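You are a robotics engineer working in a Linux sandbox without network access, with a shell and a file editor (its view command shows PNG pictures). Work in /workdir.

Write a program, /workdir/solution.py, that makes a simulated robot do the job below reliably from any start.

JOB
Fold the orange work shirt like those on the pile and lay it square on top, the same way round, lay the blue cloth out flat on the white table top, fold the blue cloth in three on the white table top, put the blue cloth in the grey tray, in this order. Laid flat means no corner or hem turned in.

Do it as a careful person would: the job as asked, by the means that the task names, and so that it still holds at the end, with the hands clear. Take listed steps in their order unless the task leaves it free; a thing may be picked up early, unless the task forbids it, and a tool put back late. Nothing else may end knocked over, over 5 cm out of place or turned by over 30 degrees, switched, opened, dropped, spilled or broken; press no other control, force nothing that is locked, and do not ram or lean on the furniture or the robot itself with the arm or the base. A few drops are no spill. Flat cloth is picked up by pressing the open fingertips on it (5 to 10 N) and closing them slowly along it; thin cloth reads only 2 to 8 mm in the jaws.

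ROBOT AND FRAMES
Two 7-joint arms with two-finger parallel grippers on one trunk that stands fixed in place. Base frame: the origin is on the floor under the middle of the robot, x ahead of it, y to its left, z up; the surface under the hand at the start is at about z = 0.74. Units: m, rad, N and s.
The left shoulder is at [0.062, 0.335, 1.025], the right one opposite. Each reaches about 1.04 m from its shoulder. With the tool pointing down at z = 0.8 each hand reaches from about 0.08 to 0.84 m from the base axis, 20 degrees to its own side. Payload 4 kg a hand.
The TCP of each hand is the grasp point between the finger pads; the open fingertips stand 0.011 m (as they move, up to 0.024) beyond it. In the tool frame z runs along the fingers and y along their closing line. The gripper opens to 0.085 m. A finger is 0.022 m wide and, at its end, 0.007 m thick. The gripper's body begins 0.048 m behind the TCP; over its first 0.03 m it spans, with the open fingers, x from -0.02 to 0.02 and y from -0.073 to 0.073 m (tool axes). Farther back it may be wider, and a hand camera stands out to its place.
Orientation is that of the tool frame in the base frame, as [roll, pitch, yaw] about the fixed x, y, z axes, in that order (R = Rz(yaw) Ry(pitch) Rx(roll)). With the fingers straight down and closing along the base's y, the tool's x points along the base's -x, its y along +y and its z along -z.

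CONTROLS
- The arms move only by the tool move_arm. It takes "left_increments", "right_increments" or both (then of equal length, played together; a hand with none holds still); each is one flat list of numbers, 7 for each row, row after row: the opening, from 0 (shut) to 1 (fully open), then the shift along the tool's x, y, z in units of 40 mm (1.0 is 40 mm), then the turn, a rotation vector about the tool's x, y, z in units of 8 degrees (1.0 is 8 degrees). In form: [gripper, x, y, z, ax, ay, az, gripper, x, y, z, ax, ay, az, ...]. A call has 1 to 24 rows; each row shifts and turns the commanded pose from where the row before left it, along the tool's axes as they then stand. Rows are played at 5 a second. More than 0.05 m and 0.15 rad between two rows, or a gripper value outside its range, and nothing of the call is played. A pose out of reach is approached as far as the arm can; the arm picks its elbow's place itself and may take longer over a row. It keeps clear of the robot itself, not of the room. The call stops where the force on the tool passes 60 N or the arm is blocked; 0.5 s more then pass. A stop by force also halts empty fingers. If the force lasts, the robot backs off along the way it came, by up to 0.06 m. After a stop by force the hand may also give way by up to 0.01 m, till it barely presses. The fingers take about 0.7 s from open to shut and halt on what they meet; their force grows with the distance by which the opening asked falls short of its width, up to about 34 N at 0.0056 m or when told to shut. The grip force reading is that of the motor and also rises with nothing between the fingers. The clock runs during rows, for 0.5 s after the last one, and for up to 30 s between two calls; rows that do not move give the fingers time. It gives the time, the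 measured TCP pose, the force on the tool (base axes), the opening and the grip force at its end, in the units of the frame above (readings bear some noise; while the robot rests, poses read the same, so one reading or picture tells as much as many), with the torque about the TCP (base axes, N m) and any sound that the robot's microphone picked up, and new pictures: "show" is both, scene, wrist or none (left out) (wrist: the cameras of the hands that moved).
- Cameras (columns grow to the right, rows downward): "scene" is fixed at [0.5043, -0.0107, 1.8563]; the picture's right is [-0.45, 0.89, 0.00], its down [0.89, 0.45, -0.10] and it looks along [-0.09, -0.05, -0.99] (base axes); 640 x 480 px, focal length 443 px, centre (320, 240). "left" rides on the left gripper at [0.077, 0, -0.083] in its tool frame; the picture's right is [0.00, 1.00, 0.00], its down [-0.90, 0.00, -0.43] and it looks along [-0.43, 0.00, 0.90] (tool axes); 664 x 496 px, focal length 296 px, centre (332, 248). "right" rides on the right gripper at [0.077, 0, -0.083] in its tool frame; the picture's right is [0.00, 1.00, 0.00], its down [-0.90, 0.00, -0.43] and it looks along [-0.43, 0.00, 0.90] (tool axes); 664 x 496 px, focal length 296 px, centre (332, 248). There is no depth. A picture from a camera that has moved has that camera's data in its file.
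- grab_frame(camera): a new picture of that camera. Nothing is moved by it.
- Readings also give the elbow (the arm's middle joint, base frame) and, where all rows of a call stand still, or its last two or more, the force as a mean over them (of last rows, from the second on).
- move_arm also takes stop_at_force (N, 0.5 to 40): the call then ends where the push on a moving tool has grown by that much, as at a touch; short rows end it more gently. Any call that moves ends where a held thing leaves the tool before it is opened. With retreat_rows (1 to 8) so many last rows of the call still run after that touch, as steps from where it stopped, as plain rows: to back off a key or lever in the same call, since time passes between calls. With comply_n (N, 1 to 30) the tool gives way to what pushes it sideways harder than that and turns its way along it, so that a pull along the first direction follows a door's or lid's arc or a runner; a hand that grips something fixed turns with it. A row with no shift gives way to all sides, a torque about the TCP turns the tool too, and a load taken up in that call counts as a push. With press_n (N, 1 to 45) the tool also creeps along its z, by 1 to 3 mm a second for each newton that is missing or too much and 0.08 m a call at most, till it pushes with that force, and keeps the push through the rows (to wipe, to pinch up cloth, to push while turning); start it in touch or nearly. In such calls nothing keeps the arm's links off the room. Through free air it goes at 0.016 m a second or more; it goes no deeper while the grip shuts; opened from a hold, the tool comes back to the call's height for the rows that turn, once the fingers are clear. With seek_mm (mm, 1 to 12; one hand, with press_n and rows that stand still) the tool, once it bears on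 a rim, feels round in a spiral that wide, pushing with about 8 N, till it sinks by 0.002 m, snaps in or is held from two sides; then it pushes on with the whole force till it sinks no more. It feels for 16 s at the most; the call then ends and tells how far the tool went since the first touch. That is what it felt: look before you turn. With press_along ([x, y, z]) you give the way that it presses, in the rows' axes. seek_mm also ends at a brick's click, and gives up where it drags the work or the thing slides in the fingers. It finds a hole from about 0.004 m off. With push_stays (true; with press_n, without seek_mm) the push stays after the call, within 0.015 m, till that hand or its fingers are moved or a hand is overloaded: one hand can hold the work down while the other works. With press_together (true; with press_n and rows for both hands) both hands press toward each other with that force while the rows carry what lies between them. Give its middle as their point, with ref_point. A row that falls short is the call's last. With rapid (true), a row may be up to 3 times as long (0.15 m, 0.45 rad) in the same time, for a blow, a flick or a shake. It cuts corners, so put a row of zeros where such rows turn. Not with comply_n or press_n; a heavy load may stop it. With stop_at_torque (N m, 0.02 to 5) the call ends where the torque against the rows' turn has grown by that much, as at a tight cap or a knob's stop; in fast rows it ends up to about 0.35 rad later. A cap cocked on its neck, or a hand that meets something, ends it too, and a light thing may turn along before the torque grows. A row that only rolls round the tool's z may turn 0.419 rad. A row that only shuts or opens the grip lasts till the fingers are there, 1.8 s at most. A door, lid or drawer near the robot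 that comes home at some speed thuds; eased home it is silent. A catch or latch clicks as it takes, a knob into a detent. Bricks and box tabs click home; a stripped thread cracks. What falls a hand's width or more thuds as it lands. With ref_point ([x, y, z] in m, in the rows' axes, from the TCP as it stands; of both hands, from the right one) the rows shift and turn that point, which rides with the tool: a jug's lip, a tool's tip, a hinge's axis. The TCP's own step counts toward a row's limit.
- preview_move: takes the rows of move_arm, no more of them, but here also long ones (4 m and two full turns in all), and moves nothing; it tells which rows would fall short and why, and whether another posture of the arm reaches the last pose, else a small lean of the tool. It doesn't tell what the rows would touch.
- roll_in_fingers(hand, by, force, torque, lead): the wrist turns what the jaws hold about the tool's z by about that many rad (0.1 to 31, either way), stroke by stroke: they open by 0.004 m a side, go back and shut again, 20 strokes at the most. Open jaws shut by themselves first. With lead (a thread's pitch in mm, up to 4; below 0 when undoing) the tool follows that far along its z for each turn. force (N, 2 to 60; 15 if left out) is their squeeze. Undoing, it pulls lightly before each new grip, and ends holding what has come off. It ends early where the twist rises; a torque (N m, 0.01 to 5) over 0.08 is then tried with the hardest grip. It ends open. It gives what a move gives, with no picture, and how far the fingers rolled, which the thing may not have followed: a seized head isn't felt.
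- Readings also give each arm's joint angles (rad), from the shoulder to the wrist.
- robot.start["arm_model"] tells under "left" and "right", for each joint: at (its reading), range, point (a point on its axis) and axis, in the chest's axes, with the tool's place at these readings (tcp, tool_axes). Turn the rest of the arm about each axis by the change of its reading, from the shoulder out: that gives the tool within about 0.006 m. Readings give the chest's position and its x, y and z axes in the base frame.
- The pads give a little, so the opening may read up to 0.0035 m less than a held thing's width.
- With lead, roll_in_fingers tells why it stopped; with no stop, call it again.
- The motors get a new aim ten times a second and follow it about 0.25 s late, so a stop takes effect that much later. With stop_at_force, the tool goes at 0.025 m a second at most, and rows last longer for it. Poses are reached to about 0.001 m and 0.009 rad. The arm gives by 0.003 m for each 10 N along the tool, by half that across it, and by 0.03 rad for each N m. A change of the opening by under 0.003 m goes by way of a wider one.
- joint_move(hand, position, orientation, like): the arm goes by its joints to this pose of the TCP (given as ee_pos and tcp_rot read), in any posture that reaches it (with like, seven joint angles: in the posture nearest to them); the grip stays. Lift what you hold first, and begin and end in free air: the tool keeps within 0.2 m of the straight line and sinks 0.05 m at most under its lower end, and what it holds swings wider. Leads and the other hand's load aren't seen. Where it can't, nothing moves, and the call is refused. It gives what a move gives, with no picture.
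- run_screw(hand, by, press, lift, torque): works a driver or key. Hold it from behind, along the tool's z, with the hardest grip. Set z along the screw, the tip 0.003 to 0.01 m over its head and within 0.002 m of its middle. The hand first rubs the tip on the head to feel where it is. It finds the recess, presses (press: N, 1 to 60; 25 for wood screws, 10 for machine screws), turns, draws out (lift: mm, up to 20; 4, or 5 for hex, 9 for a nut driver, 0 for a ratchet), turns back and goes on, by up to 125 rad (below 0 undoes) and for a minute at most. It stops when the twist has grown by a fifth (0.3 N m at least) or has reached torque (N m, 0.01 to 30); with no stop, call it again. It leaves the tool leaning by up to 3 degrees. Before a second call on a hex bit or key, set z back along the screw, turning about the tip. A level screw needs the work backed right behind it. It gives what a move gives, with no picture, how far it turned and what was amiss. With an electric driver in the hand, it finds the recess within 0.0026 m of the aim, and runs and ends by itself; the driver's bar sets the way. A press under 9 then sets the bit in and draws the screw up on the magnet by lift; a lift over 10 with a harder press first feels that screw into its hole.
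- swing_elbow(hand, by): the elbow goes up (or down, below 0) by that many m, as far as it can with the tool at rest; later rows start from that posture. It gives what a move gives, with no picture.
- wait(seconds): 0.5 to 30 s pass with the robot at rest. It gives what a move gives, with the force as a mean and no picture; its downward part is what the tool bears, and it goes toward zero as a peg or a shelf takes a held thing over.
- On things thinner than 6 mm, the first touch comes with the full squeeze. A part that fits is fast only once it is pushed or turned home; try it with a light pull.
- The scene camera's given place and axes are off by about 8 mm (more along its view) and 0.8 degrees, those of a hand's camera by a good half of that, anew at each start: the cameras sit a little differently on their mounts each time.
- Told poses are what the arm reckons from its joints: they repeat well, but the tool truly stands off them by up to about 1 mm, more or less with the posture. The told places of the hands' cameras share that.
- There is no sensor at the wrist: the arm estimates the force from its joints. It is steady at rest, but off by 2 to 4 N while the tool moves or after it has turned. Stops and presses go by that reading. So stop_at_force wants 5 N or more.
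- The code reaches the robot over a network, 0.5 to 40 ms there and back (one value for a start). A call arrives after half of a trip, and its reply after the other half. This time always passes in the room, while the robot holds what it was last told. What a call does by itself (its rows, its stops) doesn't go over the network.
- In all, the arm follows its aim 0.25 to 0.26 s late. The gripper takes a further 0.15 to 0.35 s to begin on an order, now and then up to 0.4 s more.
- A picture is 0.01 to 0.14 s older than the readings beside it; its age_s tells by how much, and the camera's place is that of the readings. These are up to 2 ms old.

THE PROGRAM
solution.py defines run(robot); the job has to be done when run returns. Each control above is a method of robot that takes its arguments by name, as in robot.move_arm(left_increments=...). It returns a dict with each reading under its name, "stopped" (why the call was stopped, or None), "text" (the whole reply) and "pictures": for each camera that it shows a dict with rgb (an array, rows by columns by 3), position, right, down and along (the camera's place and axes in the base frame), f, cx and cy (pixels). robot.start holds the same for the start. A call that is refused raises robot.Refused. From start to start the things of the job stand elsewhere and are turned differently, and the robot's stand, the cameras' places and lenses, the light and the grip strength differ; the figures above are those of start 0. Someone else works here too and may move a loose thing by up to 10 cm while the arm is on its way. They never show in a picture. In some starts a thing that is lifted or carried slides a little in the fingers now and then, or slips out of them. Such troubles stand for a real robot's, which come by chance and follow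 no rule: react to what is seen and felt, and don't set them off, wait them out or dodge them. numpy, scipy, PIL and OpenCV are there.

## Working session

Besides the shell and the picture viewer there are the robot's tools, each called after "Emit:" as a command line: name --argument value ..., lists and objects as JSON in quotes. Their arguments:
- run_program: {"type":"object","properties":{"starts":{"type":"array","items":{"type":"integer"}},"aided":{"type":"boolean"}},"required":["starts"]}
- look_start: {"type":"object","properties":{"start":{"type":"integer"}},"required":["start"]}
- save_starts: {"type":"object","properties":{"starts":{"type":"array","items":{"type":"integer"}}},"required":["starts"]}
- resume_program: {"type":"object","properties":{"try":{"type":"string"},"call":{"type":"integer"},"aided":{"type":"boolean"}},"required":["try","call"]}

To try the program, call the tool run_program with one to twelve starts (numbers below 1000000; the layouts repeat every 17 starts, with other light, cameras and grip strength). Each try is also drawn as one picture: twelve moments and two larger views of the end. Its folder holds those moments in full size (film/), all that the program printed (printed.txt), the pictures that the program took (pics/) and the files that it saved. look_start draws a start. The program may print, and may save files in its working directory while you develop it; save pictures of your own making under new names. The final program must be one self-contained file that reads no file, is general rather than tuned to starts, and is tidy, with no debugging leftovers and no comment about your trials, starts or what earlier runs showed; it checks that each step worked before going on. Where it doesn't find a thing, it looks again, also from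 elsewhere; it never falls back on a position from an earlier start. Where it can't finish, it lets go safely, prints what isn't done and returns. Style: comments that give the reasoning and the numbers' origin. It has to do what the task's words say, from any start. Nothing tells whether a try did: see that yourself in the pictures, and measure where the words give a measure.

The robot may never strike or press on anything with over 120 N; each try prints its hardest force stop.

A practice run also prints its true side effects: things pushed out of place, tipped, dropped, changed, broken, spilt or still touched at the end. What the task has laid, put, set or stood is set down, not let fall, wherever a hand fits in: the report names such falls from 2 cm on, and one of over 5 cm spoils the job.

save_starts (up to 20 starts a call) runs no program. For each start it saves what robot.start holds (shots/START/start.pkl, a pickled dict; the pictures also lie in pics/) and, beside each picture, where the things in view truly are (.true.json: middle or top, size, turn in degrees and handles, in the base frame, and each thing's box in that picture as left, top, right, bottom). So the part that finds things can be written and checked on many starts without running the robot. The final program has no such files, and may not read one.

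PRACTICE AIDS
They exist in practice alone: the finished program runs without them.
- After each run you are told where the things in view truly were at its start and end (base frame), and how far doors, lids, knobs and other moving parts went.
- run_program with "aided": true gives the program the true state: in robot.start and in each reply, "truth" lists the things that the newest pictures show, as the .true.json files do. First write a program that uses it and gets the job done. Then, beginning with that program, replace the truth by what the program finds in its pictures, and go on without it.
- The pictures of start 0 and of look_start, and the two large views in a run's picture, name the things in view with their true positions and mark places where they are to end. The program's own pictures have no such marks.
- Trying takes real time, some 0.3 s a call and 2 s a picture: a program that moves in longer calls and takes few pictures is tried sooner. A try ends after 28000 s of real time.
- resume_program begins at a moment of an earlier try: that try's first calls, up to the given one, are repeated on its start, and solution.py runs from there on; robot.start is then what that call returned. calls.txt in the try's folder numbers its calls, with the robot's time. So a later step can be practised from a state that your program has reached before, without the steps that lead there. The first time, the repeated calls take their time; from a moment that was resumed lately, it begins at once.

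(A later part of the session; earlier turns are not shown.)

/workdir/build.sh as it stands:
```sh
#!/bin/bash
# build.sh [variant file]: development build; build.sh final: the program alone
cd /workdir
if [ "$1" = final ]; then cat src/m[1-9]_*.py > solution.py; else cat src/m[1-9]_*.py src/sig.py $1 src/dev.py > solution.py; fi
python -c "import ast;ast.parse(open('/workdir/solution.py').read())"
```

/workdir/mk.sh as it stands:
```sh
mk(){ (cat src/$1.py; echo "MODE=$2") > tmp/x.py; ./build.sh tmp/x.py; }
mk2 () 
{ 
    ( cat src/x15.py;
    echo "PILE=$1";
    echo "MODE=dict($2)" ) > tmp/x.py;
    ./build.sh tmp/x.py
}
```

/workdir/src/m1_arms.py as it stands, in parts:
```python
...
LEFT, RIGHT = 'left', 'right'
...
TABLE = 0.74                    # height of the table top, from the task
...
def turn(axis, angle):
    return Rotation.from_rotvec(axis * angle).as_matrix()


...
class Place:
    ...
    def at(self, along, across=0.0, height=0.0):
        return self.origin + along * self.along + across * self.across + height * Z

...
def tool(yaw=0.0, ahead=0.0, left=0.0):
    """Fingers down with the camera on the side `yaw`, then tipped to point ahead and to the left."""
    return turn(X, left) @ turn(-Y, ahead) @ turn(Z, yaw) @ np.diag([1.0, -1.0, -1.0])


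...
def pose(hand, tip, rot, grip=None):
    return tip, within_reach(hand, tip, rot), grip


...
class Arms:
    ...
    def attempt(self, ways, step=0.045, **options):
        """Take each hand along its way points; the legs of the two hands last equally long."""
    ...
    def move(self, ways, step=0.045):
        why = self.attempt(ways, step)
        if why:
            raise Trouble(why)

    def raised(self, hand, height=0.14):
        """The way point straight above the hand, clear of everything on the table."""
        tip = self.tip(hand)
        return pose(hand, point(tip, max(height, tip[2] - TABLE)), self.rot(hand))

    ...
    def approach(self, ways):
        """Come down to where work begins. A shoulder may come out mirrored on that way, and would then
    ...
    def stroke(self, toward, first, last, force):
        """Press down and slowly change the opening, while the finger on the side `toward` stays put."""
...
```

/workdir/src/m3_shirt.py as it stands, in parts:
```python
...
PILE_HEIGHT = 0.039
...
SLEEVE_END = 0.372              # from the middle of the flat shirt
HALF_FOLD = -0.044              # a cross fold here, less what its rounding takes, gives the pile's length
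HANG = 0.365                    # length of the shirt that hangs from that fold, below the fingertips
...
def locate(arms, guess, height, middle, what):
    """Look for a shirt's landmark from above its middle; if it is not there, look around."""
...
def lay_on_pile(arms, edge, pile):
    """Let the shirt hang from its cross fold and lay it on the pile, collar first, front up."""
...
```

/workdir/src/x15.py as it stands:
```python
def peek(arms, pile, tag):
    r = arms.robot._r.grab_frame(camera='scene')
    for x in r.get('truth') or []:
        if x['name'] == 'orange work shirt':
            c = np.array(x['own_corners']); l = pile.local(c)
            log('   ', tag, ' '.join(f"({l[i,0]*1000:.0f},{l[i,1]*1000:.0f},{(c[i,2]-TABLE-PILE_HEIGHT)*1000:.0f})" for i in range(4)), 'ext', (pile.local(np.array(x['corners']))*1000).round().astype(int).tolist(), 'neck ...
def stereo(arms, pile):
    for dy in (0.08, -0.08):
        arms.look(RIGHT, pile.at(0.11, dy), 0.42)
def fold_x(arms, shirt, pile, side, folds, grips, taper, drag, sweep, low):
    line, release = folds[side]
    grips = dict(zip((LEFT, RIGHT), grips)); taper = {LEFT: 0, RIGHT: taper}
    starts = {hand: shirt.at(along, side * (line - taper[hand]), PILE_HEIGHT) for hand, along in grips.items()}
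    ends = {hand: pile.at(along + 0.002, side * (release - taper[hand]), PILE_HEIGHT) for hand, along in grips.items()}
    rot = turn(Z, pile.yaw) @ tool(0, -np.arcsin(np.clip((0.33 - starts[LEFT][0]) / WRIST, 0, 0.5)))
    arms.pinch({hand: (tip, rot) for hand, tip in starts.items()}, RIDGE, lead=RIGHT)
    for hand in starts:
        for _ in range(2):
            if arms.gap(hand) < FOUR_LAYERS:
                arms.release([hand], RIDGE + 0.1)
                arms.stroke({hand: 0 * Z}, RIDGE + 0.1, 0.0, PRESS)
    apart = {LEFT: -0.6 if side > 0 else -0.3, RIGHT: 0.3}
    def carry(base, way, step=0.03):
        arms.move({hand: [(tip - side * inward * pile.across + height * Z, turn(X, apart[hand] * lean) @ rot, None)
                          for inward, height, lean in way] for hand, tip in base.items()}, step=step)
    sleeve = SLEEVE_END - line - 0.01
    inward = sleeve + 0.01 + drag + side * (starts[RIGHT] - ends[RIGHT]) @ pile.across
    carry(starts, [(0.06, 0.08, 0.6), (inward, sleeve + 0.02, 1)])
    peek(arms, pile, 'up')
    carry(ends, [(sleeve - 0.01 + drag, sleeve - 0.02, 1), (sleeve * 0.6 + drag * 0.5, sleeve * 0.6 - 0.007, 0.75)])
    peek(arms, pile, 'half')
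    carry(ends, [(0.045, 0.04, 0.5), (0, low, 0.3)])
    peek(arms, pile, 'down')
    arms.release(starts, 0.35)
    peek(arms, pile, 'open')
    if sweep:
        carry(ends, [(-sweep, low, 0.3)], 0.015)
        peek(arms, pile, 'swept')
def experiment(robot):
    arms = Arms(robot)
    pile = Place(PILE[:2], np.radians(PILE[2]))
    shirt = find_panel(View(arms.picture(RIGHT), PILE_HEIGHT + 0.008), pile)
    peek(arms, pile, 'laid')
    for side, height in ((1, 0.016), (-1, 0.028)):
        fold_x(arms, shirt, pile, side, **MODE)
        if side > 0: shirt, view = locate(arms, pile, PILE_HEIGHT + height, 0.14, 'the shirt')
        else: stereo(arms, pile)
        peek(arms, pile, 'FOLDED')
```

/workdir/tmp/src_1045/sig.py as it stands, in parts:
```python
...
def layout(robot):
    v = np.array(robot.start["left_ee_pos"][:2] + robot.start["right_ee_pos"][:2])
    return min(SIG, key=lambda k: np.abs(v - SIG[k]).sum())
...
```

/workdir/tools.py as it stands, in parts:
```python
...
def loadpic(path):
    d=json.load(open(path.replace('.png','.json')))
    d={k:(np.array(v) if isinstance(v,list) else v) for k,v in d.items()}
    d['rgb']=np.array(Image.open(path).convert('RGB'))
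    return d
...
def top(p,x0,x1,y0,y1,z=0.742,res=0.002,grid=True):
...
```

View /workdir/tmp/m.jpg

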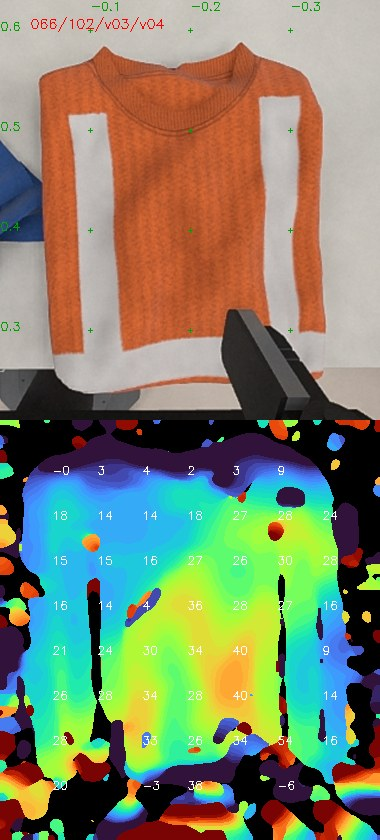

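```bash
cd /workdir && python - <<'E'
p='src/x15.py'; s=open(p).read()
s=s.replace("taper, drag, sweep, low):","taper, ways, sweep, low):")
a=s.index("    sleeve = SLEEVE_END"); b=s.index("    peek(arms, pile, 'down')")
s=s[:a]+'''    carry(starts, [(0.06, 0.08, 0.6)])
    for leg in ways[side]:
        carry(ends, leg); peek(arms, pile, f'hand {side * (release - leg[-1][0]):.3f} {leg[-1][1]}')
    carry(ends, [(0.045, 0.04, 0.5), (0, low, 0.3)])
'''+s[b:]
s=s.replace("    peek(arms, pile, 'open')\n","").replace("    peek(arms, pile, 'laid')\n","")
open(p,'w').write(s)
E
. ./mk.sh; mk2 "(0.279,-0.203,2.6)" "folds={1:(0.121,0.147),-1:(0.149,0.127)},grips=(0.005,0.21),taper=0.004,sweep=0,low=0.015,ways={1:[[(0.24,0.23,1),(0.31,0.22,1),(0.31,0.19,1)],[(0.19,0.18,1)]],-1:[[(0.22,0.22,1),(0.29,0.21,1),(0.29,0.175,1)],[(0.17,0.165,1)]]}"
```

```text
(no output)
```

Emit:
resume_program --try "065_start102" --call 27 --aided true

```text
start 102: the program ran to its end; ended at 179 s after 29 calls; force stops 0; side effects: wash pile was pushed out of place; picture: runs/067_start102/film.png
truly, at the start (base frame, m): orange work shirt middle [0.645, -0.35, 0.742], its own corners (two of the hem, then the upper outer ends) [[0.278, -0.101, 0.742], [0.278, -0.599, 0.742], [0.827, -0.712, 0.741], [0.827, 0.012, 0.741]], the middle of its top edge [0.959, -0.35, 0.742], 100% lying open; blue cloth middle [0.419, 0.057, 0.753], its own corners [[0.337, 0.132, 0.742], [0.384, 0.055, 0.741], [0.396, -0.066, 0.741], [0.552, 0.037, 0.741]], 43% lying open; white table top top [0.63, -0.35, 0.74], turned -90.0 degrees; wash tray top [0.561, 0.265, 0.744], turned 2.0 degrees; grey tray middle [0.561, 0.265, 0.757], turned 2.0 degrees
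truly, at the end (base frame, m): orange work shirt middle [0.397, -0.197, 0.794], its own corners (two of the hem, then the upper outer ends) [[0.522, -0.171, 0.781], [0.504, -0.201, 0.789], [0.432, -0.156, 0.8], [0.447, -0.245, 0.78]], the middle of its top edge [0.589, -0.184, 0.781], 29% lying open; blue cloth middle [0.414, 0.057, 0.752], its own corners [[0.337, 0.132, 0.742], [0.384, 0.055, 0.741], [0.395, -0.064, 0.741], [0.549, 0.037, 0.741]], 42% lying open; white table top top [0.63, -0.35, 0.74], turned -90.0 degrees; wash tray top [0.561, 0.265, 0.744], turned 2.0 degrees; folded orange work shirt middle [0.426, -0.201, 0.769], turned -88.0 degrees; grey tray middle [0.561, 0.265, 0.757], turned 2.0 degrees; folded orange work shirt middle [0.443, -0.201, 0.749], turned -89.0 degrees
```

```bash
cd /workdir; d=$(ls -d runs/* | tail -1); echo $d; grep -v "^  v0" $d/log.txt | cut -c1-220; python hm.py 066/102/v03/v04:0.42:-0.2 067/102/v03/v04:0.42:-0.2
```

```text
runs/067_start102
  stroke 0.70>0.00 l[0.289, -0.097, 0.786] gap 7.6 r[0.492, -0.092, 0.785] gap 7.6 9.9s
    hand -0.163 0.19 (246,-146,70) (238,-214,-37) (177,-250,-38) (169,-84,2) ext [[2, -101], [-24, -237], [225, -280], [298, -123]] neck [ 288. -195.] top 208 [4.3, 6.7]
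    hand -0.043 0.18 (246,-50,59) (238,-214,-37) (177,-250,-38) (162,-69,1) ext [[4, 17], [-24, -237], [225, -280], [318, -58]] neck [290. -80.] top 199 [4.3, 6.7]
    down (245,32,2) (242,-197,-37) (171,-223,-38) (168,-48,1) ext [[301, 158], [-33, 149], [-19, -199], [223, -238]] neck [309.  49.] top 36 [4.3, 6.7]
[147s c10] locate (P(0.279,-0.203,2.6),0.055,0.140,the shirt) -> (P(0.277,-0.151,2.2),.)
    FOLDED (245,32,2) (242,-197,-37) (171,-223,-38) (168,-49,1) ext [[307, 155], [-25, 156], [-22, -198], [223, -238]] neck [308.  47.] top 34 [29.5, 84.8]
  stroke 0.70>0.00 l[0.29, -0.302, 0.786] gap 8.4 r[0.493, -0.287, 0.785] gap 7.2 9.3s
    hand 0.163 0.175 (242,33,2) (236,160,55) (166,112,23) (166,-49,1) ext [[310, 185], [-35, 167], [106, -47], [226, -4]] neck [297. 144.] top 195 [4.8, 6.5]
    hand 0.043 0.165 (242,33,2) (234,85,54) (164,80,17) (166,-49,1) ext [[-21, 162], [-31, 39], [306, 21], [313, 157]] neck [294.  80.] top 186 [4.8, 6.5]
    down (244,21,2) (225,-10,10) (155,39,22) (166,-50,1) ext [[297, 140], [-26, 127], [-28, -134], [293, -141]] neck [310.   5.] top 48 [5.3, 6.7]
    FOLDED (244,21,2) (225,-8,10) (155,40,21) (166,-50,1) ext [[297, 140], [-26, 128], [-33, -128], [293, -142]] neck [311.   5.] top 48 [30.0, 85.2]
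real 597
```

View /workdir/tmp/m.jpg

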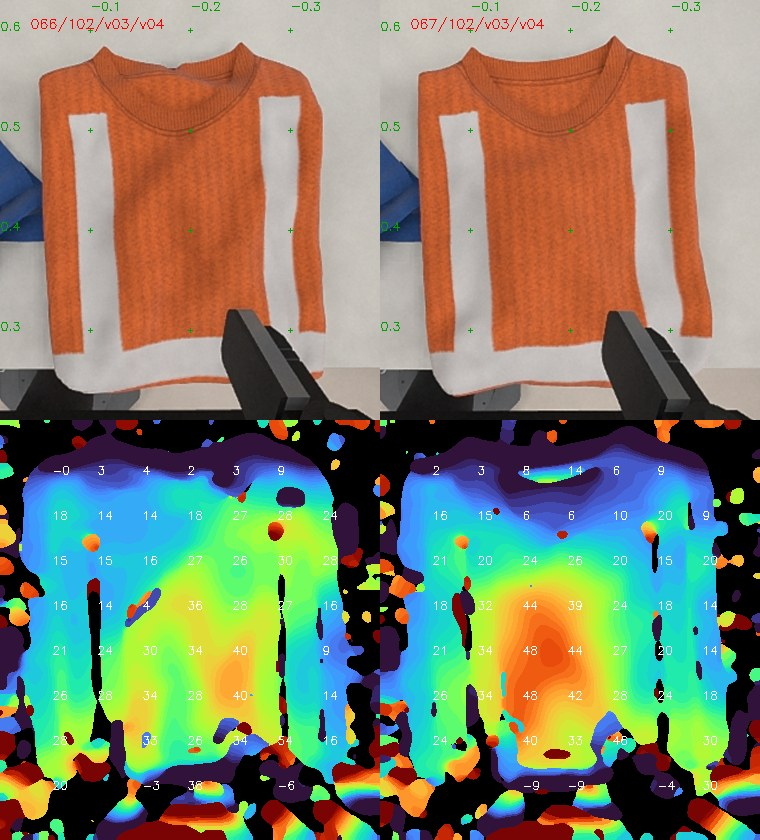

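```bash
cd /workdir && ls runs/067_start102/pics | grep png; python - <<'E'
from tools import *
import glob
fs=sorted(glob.glob('/workdir/runs/067_start102/pics/*scene.png'))
ims=[]
for f in fs[-8:]:
    im=top(loadpic(f),0.15,0.7,-0.55,0.15,z=0.8,res=0.0014); cv2.putText(im,f[-14:],(30,28),0,0.45,(0,0,255),1); ims.append(im)
while len(ims)%4: ims.append(np.zeros_like(ims[0]))
cv2.imwrite('/workdir/tmp/m.jpg',np.vstack([np.hstack(ims[i:i+4]) for i in range(0,len(ims),4)]))
E
```

```text
043_right.png
050_scene.png
052_scene.png
054_scene.png
057_right.png
058_scene.png
064_scene.png
066_scene.png
068_scene.png
071_right.png
073_right.png
074_scene.png
```

View /workdir/tmp/m.jpg

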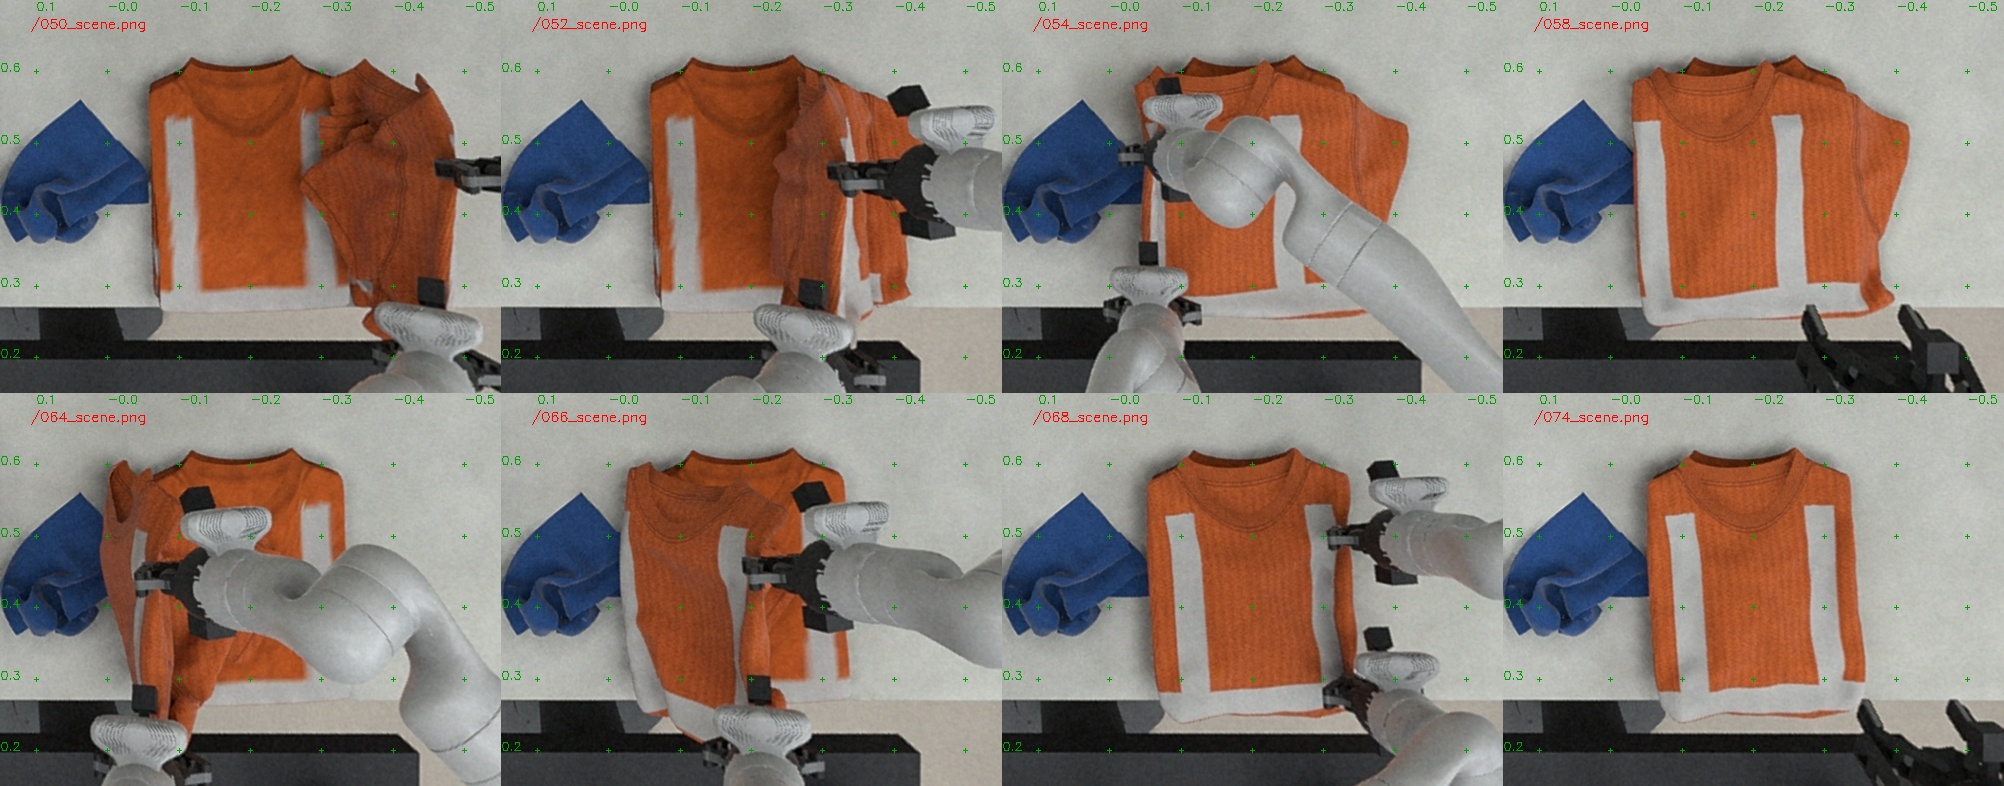

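```bash
cd /workdir && ls runs/067_start102/pics | head -20; grep -l "folded" -r shots runs/0[0-2]*/ --include=*.json --include=*.txt | head -5; f=$(grep -l "folded" -r shots --include=*.true.json | head -1); python - <<E
import json
d=json.load(open("$f"))
for t in (d if isinstance(d,list) else d.get('things',[])):
    if 'fold' in t['name'] or 'pile' in t['name']: print(t)
E
python - <<'E'
import sys; sys.path.insert(0,'/workdir')
from tools import *
ims=[]
for f,z in (('runs/067_start102/pics/050_scene.png',0.775),('runs/067_start102/pics/074_scene.png',0.795),('runs/065_start102/v04.png',0.772),('runs/065_start102/v08.png',0.797)):
    ims.append(top(loadpic('/workdir/'+f),0.2,0.66,-0.38,-0.02,z=z,res=0.00075))
cv2.imwrite('/workdir/tmp/m.jpg',np.hstack(ims))
E
```

```text
043_right.json
043_right.png
050_scene.json
050_scene.png
052_scene.json
052_scene.png
054_scene.json
054_scene.png
057_right.json
057_right.png
058_scene.json
058_scene.png
064_scene.json
064_scene.png
066_scene.json
066_scene.png
068_scene.json
068_scene.png
071_right.json
071_right.png
shots/9/pics/000_scene.true.json
shots/9/pics/000_right.true.json
shots/9/pics/000_left.true.json
shots/16/pics/000_scene.true.json
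shots/16/pics/000_right.true.json
{'name': 'folded orange work shirt', 'centre': [0.437, -0.736, 0.769], 'size': [0.286, 0.372, 0.02], 'yaw': -89.0, 'tilt': 0, 'foot_top_z': [0.76, 0.779], 'box': [41, 439, 89, 480]}
{'name': 'folded orange work shirt', 'centre': [0.455, -0.743, 0.749], 'size': [0.286, 0.372, 0.02], 'yaw': -91.0, 'tilt': 0, 'foot_top_z': [0.736, 0.762], 'box': [74, 439, 85, 445]}
```

View /workdir/tmp/m.jpg

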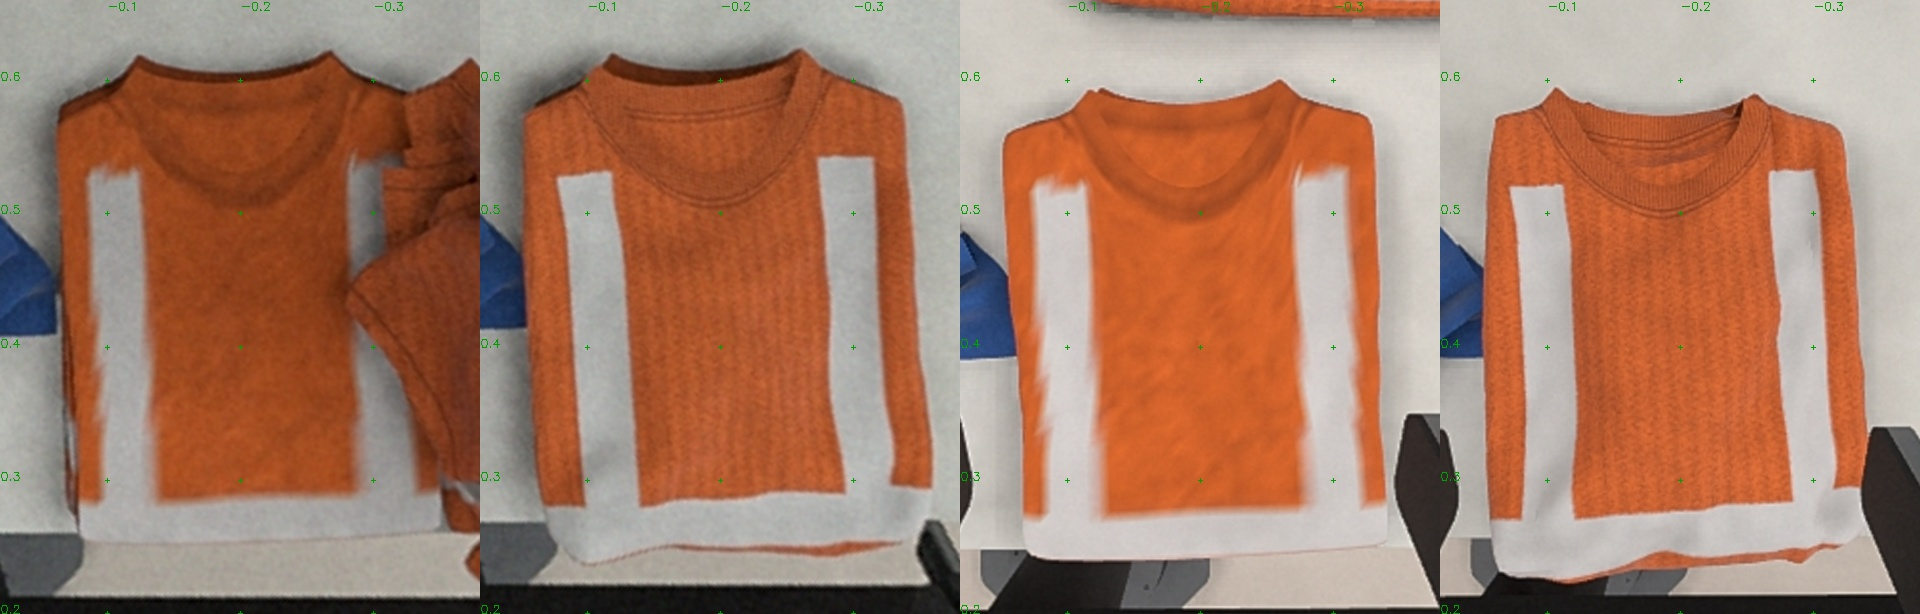

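```bash
cd /workdir && sed -i 's/^HALF_FOLD = -0.044 /HALF_FOLD = -0.040 /' src/m3_shirt.py && python - <<'E'
s=open('/workdir/src/x15.py').read()
s=s[:s.index('def experiment')]
s=s.replace("along + 0.002, side","along + (0.007 if side > 0 else 0.001), side")
s+='''
def pat(arms, pile, kind):
    rot = turn(Z, pile.yaw) @ tool()
    def down(along, across, opening, force, rot=rot):
        tip = pile.at(along, across, PILE_HEIGHT)
        arms.approach({RIGHT: [arms.raised(RIGHT), pose(RIGHT, tip + 0.09 * Z, rot, opening), pose(RIGHT, tip + 0.035 * Z, rot, opening)]})
        arms.attempt({RIGHT: [(None, None, None)] * 8}, press_n=force)
    if kind == 'press':
        for along in (0.04, 0.11, 0.17):
            down(along, 0, 0.4, 20); peek(arms, pile, f'pressed {arms.tip(RIGHT)[2] - TABLE - PILE_HEIGHT:.3f}')
    if kind == 'across':
        for along in (0.06, 0.14):
            down(along, 0, 0.0, 6); arms.stroke({RIGHT: 0 * Z}, 0.0, 0.7, 6); peek(arms, pile, 'spread')
    if kind == 'along':
        down(0.06, 0, 0.5, 2)
        arms.attempt({RIGHT: [pose(RIGHT, pile.at(0.2, 0, arms.tip(RIGHT)[2] - TABLE), rot)]}, 0.02, press_n=2); peek(arms, pile, 'wiped')
    if kind == 'hover':
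        r = turn(Z, pile.yaw) @ tool()
        tip = pile.at(0.2, 0, PILE_HEIGHT)
        arms.approach({RIGHT: [arms.raised(RIGHT), pose(RIGHT, tip + 0.09 * Z, r, 0.5), pose(RIGHT, tip + 0.018 * Z, r, 0.5)]})
        arms.move({RIGHT: [pose(RIGHT, pile.at(0.0, 0, PILE_HEIGHT + 0.024), r)]}, 0.02); peek(arms, pile, 'hovered')
BASE = dict(folds={1:(0.121,0.147),-1:(0.149,0.127)}, grips=(0.005,0.212), taper=0.002, sweep=0, low=0.015)
HIGH = {1:[[(0.24,0.24,1),(0.31,0.235,1),(0.31,0.21,1)],[(0.2,0.203,1)]],-1:[[(0.22,0.225,1),(0.29,0.22,1),(0.29,0.195,1)],[(0.18,0.19,1)]]}
MID = {1:[[(0.22,0.24,1),(0.27,0.24,1),(0.27,0.21,1)],[(0.17,0.195,1)]],-1:[[(0.2,0.225,1),(0.25,0.225,1),(0.25,0.195,1)],[(0.15,0.18,1)]]}
FLAT = {1:[[(0.24,0.24,1),(0.31,0.235,1)],[(0.2,0.17,1),(0.12,0.085,0.7)]],-1:[[(0.22,0.225,1),(0.29,0.22,1)],[(0.18,0.16,1),(0.11,0.085,0.7)]]}
OLD = {1:[[(0.251,0.261,1)],[(0.231,0.221,1)]],-1:[[(0.223,0.233,1)],[(0.203,0.193,1)]]}
VAR = {3: (HIGH, 'press'), 4: (MID, 'across'), 6: (FLAT, 'along'), 7: (OLD, 'hover')}
def fold_on_pile(arms, edge, pile):
    ways, kind = VAR[layout(arms.robot)]
    lay_on_pile(arms, edge, pile)
    shirt, view = locate(arms, pile, PILE_HEIGHT + 0.008, 0.14, 'the shirt')
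    peek(arms, pile, 'laid')
    for side, height in ((1, 0.016), (-1, 0.028)):
        fold_x(arms, shirt, pile, side, ways=ways, **BASE)
        if side > 0: shirt, view = locate(arms, pile, PILE_HEIGHT + height, 0.14, 'the shirt')
        else: stereo(arms, pile)
        peek(arms, pile, 'FOLDED')
    pat(arms, pile, kind)
    stereo(arms, pile); peek(arms, pile, 'PATTED')
    raise KeyError('end')
'''
open('/workdir/src/x16.py','w').write(s)
E
./build.sh src/x16.py
```

```text
(no output)
```

Emit:
run_program --starts '[105,106,108,109]' --aided true

```text
start 105: the program ran to its end; ended at 66 s after 20 calls; force stops 0; side effects: wash pile was pushed out of place; picture: runs/068_start105/film.png
truly, at the start (base frame, m): orange work shirt middle [0.645, -0.3, 0.742], its own corners (two of the hem, then the upper outer ends) [[0.278, -0.051, 0.742], [0.278, -0.549, 0.742], [0.827, -0.662, 0.741], [0.827, 0.062, 0.741]], the middle of its top edge [0.959, -0.3, 0.742], 100% lying open; blue cloth middle [0.419, 0.107, 0.753], its own corners [[0.337, 0.182, 0.742], [0.384, 0.105, 0.741], [0.396, -0.016, 0.741], [0.552, 0.087, 0.741]], 43% lying open; white table top top [0.63, -0.3, 0.74], turned -90.0 degrees; wash tray top [0.714, 0.315, 0.744], turned 138.0 degrees; grey tray middle [0.714, 0.315, 0.757], turned 138.0 degrees
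truly, at the end (base frame, m): orange work shirt middle [0.789, -0.302, 0.759], its own corners (two of the hem, then the upper outer ends) [[0.815, -0.085, 0.747], [0.798, -0.533, 0.744], [0.831, -0.551, 0.741], [0.858, -0.051, 0.741]], the middle of its top edge [0.891, -0.31, 0.742], 33% lying open; blue cloth middle [0.419, 0.107, 0.753], its own corners [[0.337, 0.182, 0.742], [0.384, 0.105, 0.741], [0.396, -0.016, 0.741], [0.552, 0.087, 0.741]], 43% lying open; white table top top [0.63, -0.3, 0.74], turned -90.0 degrees; wash tray top [0.714, 0.315, 0.744], turned 138.0 degrees; folded orange work shirt middle [0.423, -0.203, 0.769], turned -88.0 degrees; folded orange work shirt middle [0.44, -0.202, 0.749], turned -89.0 degrees; grey tray middle [0.714, 0.315, 0.757], turned 138.0 degrees
CRASH d_fold_edge(View(arms.picture(RIGHT), 0.008), edge, pile), pile)
    ~~~~~~~~~~~~^^^^^^^^^^^^^^^^^^^^^^^^^^^^^^^^^^^^^^^^^^^^^^^^^^^^^^^^^^^^^^^^^^^^^^^^^^
  File "solution.py", line 1283, in fold_on_pile
    ways, kind = VAR[layout(arms.robot)]
                 ~~~^^^^^^^^^^^^^^^^^^^^
KeyError: 11

start 106: the program ran to its end; ended at 196 s after 70 calls; force stops 0; side effects: wash pile was pushed out of place; picture: runs/068_start106/film.png
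truly, at the start (base frame, m): orange work shirt middle [0.645, -0.3, 0.742], its own corners (two of the hem, then the upper outer ends) [[0.278, -0.051, 0.742], [0.278, -0.549, 0.742], [0.827, -0.662, 0.741], [0.827, 0.062, 0.741]], the middle of its top edge [0.959, -0.3, 0.742], 100% lying open; blue cloth middle [0.419, 0.107, 0.753], its own corners [[0.337, 0.182, 0.742], [0.384, 0.105, 0.741], [0.396, -0.016, 0.741], [0.552, 0.087, 0.741]], 43% lying open; white table top top [0.63, -0.3, 0.74], turned -90.0 degrees; wash tray top [0.692, 0.263, 0.744], turned 170.0 degrees; grey tray middle [0.692, 0.263, 0.757], turned 170.0 degrees
truly, at the end (base frame, m): orange work shirt middle [0.408, -0.205, 0.793], its own corners (two of the hem, then the upper outer ends) [[0.549, -0.161, 0.781], [0.52, -0.217, 0.786], [0.45, -0.18, 0.797], [0.452, -0.237, 0.78]], the middle of its top edge [0.591, -0.189, 0.781], 30% lying open; blue cloth middle [0.415, 0.107, 0.753], its own corners [[0.337, 0.182, 0.742], [0.384, 0.105, 0.741], [0.377, -0.011, 0.741], [0.545, 0.083, 0.741]], 43% lying open; white table top top [0.63, -0.3, 0.74], turned -90.0 degrees; wash tray top [0.692, 0.263, 0.744], turned 170.0 degrees; folded orange work shirt middle [0.43, -0.202, 0.769], turned -88.0 degrees; folded orange work shirt middle [0.446, -0.202, 0.749], turned -89.0 degrees; grey tray middle [0.692, 0.263, 0.757], turned 170.0 degrees
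CRASH py", line 746, in do_shirt
    fold_on_pile(arms, find_fold_edge(View(arms.picture(RIGHT), 0.008), edge, pile), pile)
    ~~~~~~~~~~~~^^^^^^^^^^^^^^^^^^^^^^^^^^^^^^^^^^^^^^^^^^^^^^^^^^^^^^^^^^^^^^^^^^^^^^^^^^
  File "solution.py", line 1294, in fold_on_pile
    raise KeyError('end')
KeyError: 'end'

start 108: the program ran to its end; ended at 182 s after 65 calls; force stops 0; side effects: wash pile was pushed out of place; picture: runs/068_start108/film.png
truly, at the start (base frame, m): orange work shirt middle [0.645, -0.35, 0.742], its own corners (two of the hem, then the upper outer ends) [[0.278, -0.101, 0.742], [0.278, -0.599, 0.742], [0.827, -0.712, 0.741], [0.827, 0.012, 0.741]], the middle of its top edge [0.959, -0.35, 0.742], 100% lying open; blue cloth middle [0.419, 0.057, 0.753], its own corners [[0.337, 0.132, 0.742], [0.384, 0.055, 0.741], [0.396, -0.066, 0.741], [0.552, 0.037, 0.741]], 43% lying open; white table top top [0.63, -0.35, 0.74], turned -90.0 degrees; wash tray top [0.715, 0.128, 0.744], turned -5.0 degrees; grey tray middle [0.715, 0.128, 0.757], turned -5.0 degrees
truly, at the end (base frame, m): orange work shirt middle [0.261, -0.21, 0.778], its own corners (two of the hem, then the upper outer ends) [[0.418, -0.202, 0.781], [0.26, -0.251, 0.789], [0.251, -0.208, 0.811], [0.329, -0.237, 0.788]], the middle of its top edge [0.397, -0.244, 0.793], 18% lying open; blue cloth middle [0.414, 0.056, 0.752], its own corners [[0.337, 0.132, 0.741], [0.383, 0.055, 0.741], [0.395, -0.067, 0.741], [0.549, 0.036, 0.741]], 43% lying open; white table top top [0.63, -0.35, 0.74], turned -90.0 degrees; wash tray top [0.715, 0.128, 0.744], turned -5.0 degrees; folded orange work shirt middle [0.418, -0.205, 0.769], turned -88.0 degrees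; folded orange work shirt middle [0.435, -0.204, 0.749], turned -89.0 degrees
CRASH py", line 746, in do_shirt
    fold_on_pile(arms, find_fold_edge(View(arms.picture(RIGHT), 0.008), edge, pile), pile)
    ~~~~~~~~~~~~^^^^^^^^^^^^^^^^^^^^^^^^^^^^^^^^^^^^^^^^^^^^^^^^^^^^^^^^^^^^^^^^^^^^^^^^^^
  File "solution.py", line 1294, in fold_on_pile
    raise KeyError('end')
KeyError: 'end'

start 109: the program ran to its end; ended at 201 s after 71 calls; force stops 0; side effects: wash pile was pushed out of place; picture: runs/068_start109/film.png
truly, at the start (base frame, m): orange work shirt middle [0.645, -0.35, 0.742], its own corners (two of the hem, then the upper outer ends) [[0.278, -0.101, 0.742], [0.278, -0.599, 0.742], [0.827, -0.712, 0.741], [0.827, 0.012, 0.741]], the middle of its top edge [0.959, -0.35, 0.742], 100% lying open; blue cloth middle [0.419, 0.057, 0.753], its own corners [[0.337, 0.132, 0.742], [0.384, 0.055, 0.741], [0.396, -0.066, 0.741], [0.552, 0.037, 0.741]], 43% lying open; white table top top [0.63, -0.35, 0.74], turned -90.0 degrees; wash tray top [0.695, 0.262, 0.744], turned 43.0 degrees; grey tray middle [0.695, 0.262, 0.757], turned 43.0 degrees
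truly, at the end (base frame, m): orange work shirt middle [0.377, -0.207, 0.796], its own corners (two of the hem, then the upper outer ends) [[0.398, -0.238, 0.783], [0.427, -0.202, 0.792], [0.44, -0.167, 0.794], [0.452, -0.247, 0.783]], the middle of its top edge [0.565, -0.202, 0.781], 27% lying open; blue cloth middle [0.415, 0.056, 0.752], its own corners [[0.337, 0.132, 0.742], [0.385, 0.055, 0.741], [0.396, -0.066, 0.741], [0.549, 0.036, 0.741]], 43% lying open; white table top top [0.63, -0.35, 0.74], turned -90.0 degrees; wash tray top [0.695, 0.262, 0.744], turned 43.0 degrees; folded orange work shirt middle [0.422, -0.203, 0.769], turned -88.0 degrees; folded orange work shirt middle [0.438, -0.202, 0.749], turned -89.0 degrees; grey tray middle [0.695, 0.262, 0.757], turned 43.0 degrees
CRASH py", line 746, in do_shirt
    fold_on_pile(arms, find_fold_edge(View(arms.picture(RIGHT), 0.008), edge, pile), pile)
    ~~~~~~~~~~~~^^^^^^^^^^^^^^^^^^^^^^^^^^^^^^^^^^^^^^^^^^^^^^^^^^^^^^^^^^^^^^^^^^^^^^^^^^
  File "solution.py", line 1294, in fold_on_pile
    raise KeyError('end')
KeyError: 'end'
```

```bash
cd /workdir; for s in 105 106 108 109; do echo == $s; sed -n '/lay_on_pile/,$p' runs/068_start$s/log.txt | grep -v "^  v\|locate\|File\|^    [a-z(_]*(\|\^\|Trace\|^$" | cut -c1-190; done; python hm.py 068/105/v08/v09:0.42:-0.2 068/106/v08/v09:0.42:-0.2 068/108/v08/v09:0.42:-0.2 068/109/v08/v09:0.42:-0.2; cp tmp/m.jpg tmp/m1.jpg; python hm.py 068/105/v10/v11:0.42:-0.2 068/106/v10/v11:0.42:-0.2 068/108/v10/v11:0.42:-0.2 068/109/v10/v11:0.42:-0.2; python -c "
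import cv2,numpy as np
cv2.imwrite('tmp/m.jpg',np.vstack([cv2.imread('tmp/m1.jpg'),cv2.imread('tmp/m.jpg')]))"
```

```text
== 105
== 106
[109s c26] lay_on_pile (P(0.665,-0.306,-0.9),P(0.282,-0.207,1.8)) -> None
    laid (268,193,-38) (229,-232,-38) (214,-235,-30) (181,236,-29) ext [[221, 272], [-22, 229], [-27, -238], [231, -285]] neck [324.  -1.] top 19 [34.0, 84.8]
  stroke 0.70>0.00 l[0.289, -0.095, 0.785] gap 6.8 r[0.496, -0.084, 0.785] gap 6.5 11.1s
    hand -0.123 0.21 (265,-117,96) (228,-230,-38) (215,-233,-32) (174,-67,10) ext [[12, -53], [-28, -227], [227, -279], [315, -115]] neck [ 315. -154.] top 229 [6.5, 6.0]
    hand -0.023 0.195 (264,-27,82) (228,-230,-38) (215,-233,-32) (169,-38,1) ext [[3, 36], [-28, -228], [234, -274], [292, 10]] neck [315. -44.] top 215 [6.5, 6.0]
    down (266,47,4) (245,-210,-37) (213,-211,-34) (167,-34,1) ext [[309, 155], [-23, 154], [-22, -195], [223, -251]] neck [316.  51.] top 37 [6.8, 6.0]
    FOLDED (266,46,2) (245,-210,-37) (213,-211,-34) (167,-34,1) ext [[308, 156], [-22, 154], [-24, -194], [223, -251]] neck [316.  50.] top 41 [29.6, 85.2]
  stroke 0.70>0.00 l[0.294, -0.307, 0.785] gap 6.8 r[0.502, -0.301, 0.785] gap 7.1 10.1s
    hand 0.123 0.195 (266,47,2) (251,103,88) (177,66,34) (169,-35,1) ext [[-5, 166], [-35, 132], [149, -53], [332, 148]] neck [309. 128.] top 218 [6.0, 6.8]
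    hand 0.023 0.18 (266,46,2) (247,29,64) (165,33,25) (169,-35,1) ext [[308, 157], [-21, 161], [-8, -16], [321, 22]] neck [297.  70.] top 202 [6.0, 6.8]
    down (267,38,2) (239,-20,10) (167,18,22) (169,-36,1) ext [[293, 149], [-25, 127], [-29, -133], [288, -140]] neck [308.   7.] top 46 [6.5, 7.1]
    FOLDED (267,38,2) (239,-19,9) (168,19,22) (169,-35,1) ext [[293, 150], [-24, 128], [-34, -127], [288, -140]] neck [309.   7.] top 45 [30.4, 85.2]
  stroke 0.00>0.70 r[0.342, -0.207, 0.796] gap 60.0 4.5s
    spread (267,38,2) (239,-19,9) (168,19,22) (169,-35,1) ext [[293, 150], [-24, 128], [-34, -127], [288, -140]] neck [309.   7.] top 46 [30.4, 60.0]
  stroke 0.00>0.70 r[0.421, -0.203, 0.787] gap 60.0 5.7s
    spread (268,38,2) (238,-17,7) (169,24,13) (169,-35,1) ext [[293, 150], [-24, 129], [-34, -126], [289, -139]] neck [309.   8.] top 46 [30.4, 60.0]
    PATTED (268,38,2) (238,-17,7) (169,22,18) (169,-35,1) ext [[294, 151], [-24, 129], [-34, -126], [289, -139]] neck [309.   9.] top 45 [30.4, 85.2]
    pile = do_shirt(arms)
    raise KeyError('end')
KeyError: 'end'
real 1332
== 108
[109s c26] lay_on_pile (P(0.696,-0.363,-0.8),P(0.278,-0.216,3.3)) -> None
    laid (239,184,-37) (244,-208,-38) (152,-229,-38) (198,259,-20) ext [[200, 283], [-27, 216], [-22, -228], [205, -275]] neck [311.  -9.] top 36 [34.0, 84.8]
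  stroke 0.70>0.00 l[0.269, -0.099, 0.786] gap 6.9 r[0.474, -0.086, 0.787] gap 7.6 9.4s
    hand -0.104 0.261 (286,-97,137) (245,-207,-37) (151,-228,-38) (195,-52,70) ext [[-4, -49], [-25, -216], [206, -266], [314, -96]] neck [ 287. -144.] top 292 [3.2, 6.4]
    hand -0.084 0.221 (283,-73,96) (244,-207,-37) (151,-228,-38) (195,-29,31) ext [[-4, -30], [-27, -213], [206, -266], [313, -80]] neck [ 280. -125.] top 252 [3.2, 6.4]
    down (290,30,2) (253,-184,-37) (152,-216,-38) (189,-19,6) ext [[299, 153], [-6, 153], [-16, -192], [210, -235]] neck [317.  26.] top 49 [3.2, 6.9]
    FOLDED (290,29,2) (254,-185,-37) (152,-216,-38) (190,-20,5) ext [[294, 159], [-3, 157], [-17, -192], [209, -235]] neck [317.  24.] top 44 [29.3, 85.3]
  stroke 0.70>0.00 l[0.291, -0.316, 0.785] gap 6.9 r[0.498, -0.305, 0.786] gap 6.9 9.4s
    hand 0.096 0.233 (288,27,2) (160,-19,22) (170,21,71) (190,-19,3) ext [[312, 185], [-13, 149], [-27, 46], [246, -44]] neck [314. 137.] top 255 [6.0, 3.6]
    hand 0.076 0.193 (288,27,2) (162,-23,24) (167,26,42) (190,-19,2) ext [[8, 166], [-33, 35], [247, -43], [313, 158]] neck [315. 100.] top 214 [6.0, 3.6]
    down (287,26,2) (157,-31,10) (158,11,28) (190,-19,1) ext [[290, 143], [-3, 127], [-23, -133], [283, -128]] neck [312.  -4.] top 62 [6.4, 3.6]
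    FOLDED (287,26,2) (157,-31,11) (158,12,28) (190,-19,1) ext [[290, 145], [-14, 117], [-26, -134], [281, -127]] neck [313.  -3.] top 63 [29.5, 84.8]
    hovered (141,6,2) (-20,-34,10) (-26,12,29) (49,-23,9) ext [[-80, 137], [-83, -109], [119, -96], [151, 80]] neck [118. -33.] top 62 [29.5, 42.4]
    PATTED (141,6,2) (-20,-34,10) (-26,10,32) (50,-24,9) ext [[-77, 137], [-83, -110], [119, -97], [166, 54]] neck [118. -34.] top 65 [29.5, 85.3]
    pile = do_shirt(arms)
    raise KeyError('end')
KeyError: 'end'
real 1362
== 109
[114s c26] lay_on_pile (P(0.681,-0.354,0.2),P(0.278,-0.211,2.9)) -> None
    laid (289,215,-37) (230,-213,-38) (173,-245,-38) (181,231,-28) ext [[289, 215], [-22, 228], [-22, -240], [202, -292]] neck [309. -23.] top 21 [34.0, 84.8]
  stroke 0.70>0.00 l[0.276, -0.105, 0.785] gap 7.6 r[0.483, -0.1, 0.786] gap 5.9 12.1s
    hand -0.163 0.21 (119,-37,9) (235,-213,-38) (172,-245,-38) (178,-84,14) ext [[109, -29], [-37, -222], [199, -291], [309, -130]] neck [ 300. -146.] top 229 [6.3, 3.3]
    hand -0.053 0.203 (118,-34,11) (235,-213,-38) (172,-245,-38) (176,-65,4) ext [[-8, -5], [-37, -222], [199, -291], [307, -46]] neck [289. -64.] top 223 [6.3, 3.3]
    down (118,-32,4) (249,-193,-34) (165,-227,-38) (176,-45,2) ext [[308, 152], [-17, 151], [-23, -189], [201, -248]] neck [300.  30.] top 42 [6.3, 3.3]
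    FOLDED (118,-32,4) (249,-193,-34) (165,-227,-38) (176,-45,2) ext [[307, 153], [-20, 153], [-28, -186], [201, -249]] neck [301.  29.] top 43 [29.7, 85.1]
  stroke 0.70>0.00 l[0.286, -0.307, 0.785] gap 7.3 r[0.494, -0.302, 0.785] gap 6.9 11.5s
    hand 0.163 0.195 (118,-32,5) (154,24,26) (167,98,35) (176,-36,12) ext [[321, 161], [-23, 186], [64, -75], [141, -81]] neck [293. 166.] top 218 [6.3, 3.6]
    hand 0.053 0.19 (118,-33,5) (154,21,26) (166,78,34) (177,-37,11) ext [[299, 147], [-21, 163], [64, -76], [316, 38]] neck [292.  51.] top 214 [6.3, 3.6]
    down (119,-34,4) (150,-0,17) (160,33,24) (176,-45,1) ext [[292, 130], [-28, 123], [-28, -136], [286, -115]] neck [287.  -6.] top 65 [6.9, 3.6]
    FOLDED (119,-34,4) (150,1,17) (161,34,23) (176,-45,2) ext [[292, 134], [-28, 127], [-31, -136], [286, -115]] neck [287.  -6.] top 64 [29.7, 85.1]
    pressed 0.016 (118,-33,4) (149,1,17) (159,34,24) (176,-45,3) ext [[291, 128], [-28, 125], [-31, -136], [286, -114]] neck [287.  -6.] top 53 [29.7, 34.3]
    pressed 0.015 (118,-33,2) (148,2,15) (159,36,21) (176,-45,3) ext [[291, 128], [-28, 127], [-31, -136], [286, -115]] neck [287.  -6.] top 46 [29.7, 34.7]
    pressed 0.007 (118,-33,3) (149,1,6) (163,36,3) (172,-43,1) ext [[291, 134], [-28, 128], [-30, -136], [286, -115]] neck [287.  -6.] top 50 [29.7, 34.3]
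    PATTED (118,-33,4) (149,1,13) (164,35,15) (172,-45,4) ext [[291, 134], [-29, 129], [-31, -136], [286, -115]] neck [287.  -6.] top 52 [29.7, 85.1]
    pile = do_shirt(arms)
    raise KeyError('end')
KeyError: 'end'
real 1509Traceback (most recent call last):
  File "/workdir/hm.py", line 19, in <module>
    cv2.imwrite('/workdir/tmp/m.jpg',np.hstack([one(a) for a in sys.argv[1:]]),[1,88])
                                                ~~~^^^
  File "/workdir/hm.py", line 6, in one
    A,B=(loadpic(f'/workdir/runs/{r}_start{s}/{v}.png') for v in (va,vb))
    ^^^
  File "/workdir/hm.py", line 6, in <genexpr>
    A,B=(loadpic(f'/workdir/runs/{r}_start{s}/{v}.png') for v in (va,vb))
         ~~~~~~~^^^^^^^^^^^^^^^^^^^^^^^^^^^^^^^^^^^^^^^
  File "/workdir/tools.py", line 4, in loadpic
    d=json.load(open(path.replace('.png','.json')))
                ~~~~^^^^^^^^^^^^^^^^^^^^^^^^^^^^^^
FileNotFoundError: [Errno 2] No such file or directory: '/workdir/runs/068_start105/v08.json'
Traceback (most recent call last):
  File "/workdir/hm.py", line 19, in <module>
    cv2.imwrite('/workdir/tmp/m.jpg',np.hstack([one(a) for a in sys.argv[1:]]),[1,88])
                                                ~~~^^^
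  File "/workdir/hm.py", line 6, in one
    A,B=(loadpic(f'/workdir/runs/{r}_start{s}/{v}.png') for v in (va,vb))
    ^^^
  File "/workdir/hm.py", line 6, in <genexpr>
    A,B=(loadpic(f'/workdir/runs/{r}_start{s}/{v}.png') for v in (va,vb))
         ~~~~~~~^^^^^^^^^^^^^^^^^^^^^^^^^^^^^^^^^^^^^^^
  File "/workdir/tools.py", line 4, in loadpic
    d=json.load(open(path.replace('.png','.json')))
                ~~~~^^^^^^^^^^^^^^^^^^^^^^^^^^^^^^
FileNotFoundError: [Errno 2] No such file or directory: '/workdir/runs/068_start105/v10.json'
```

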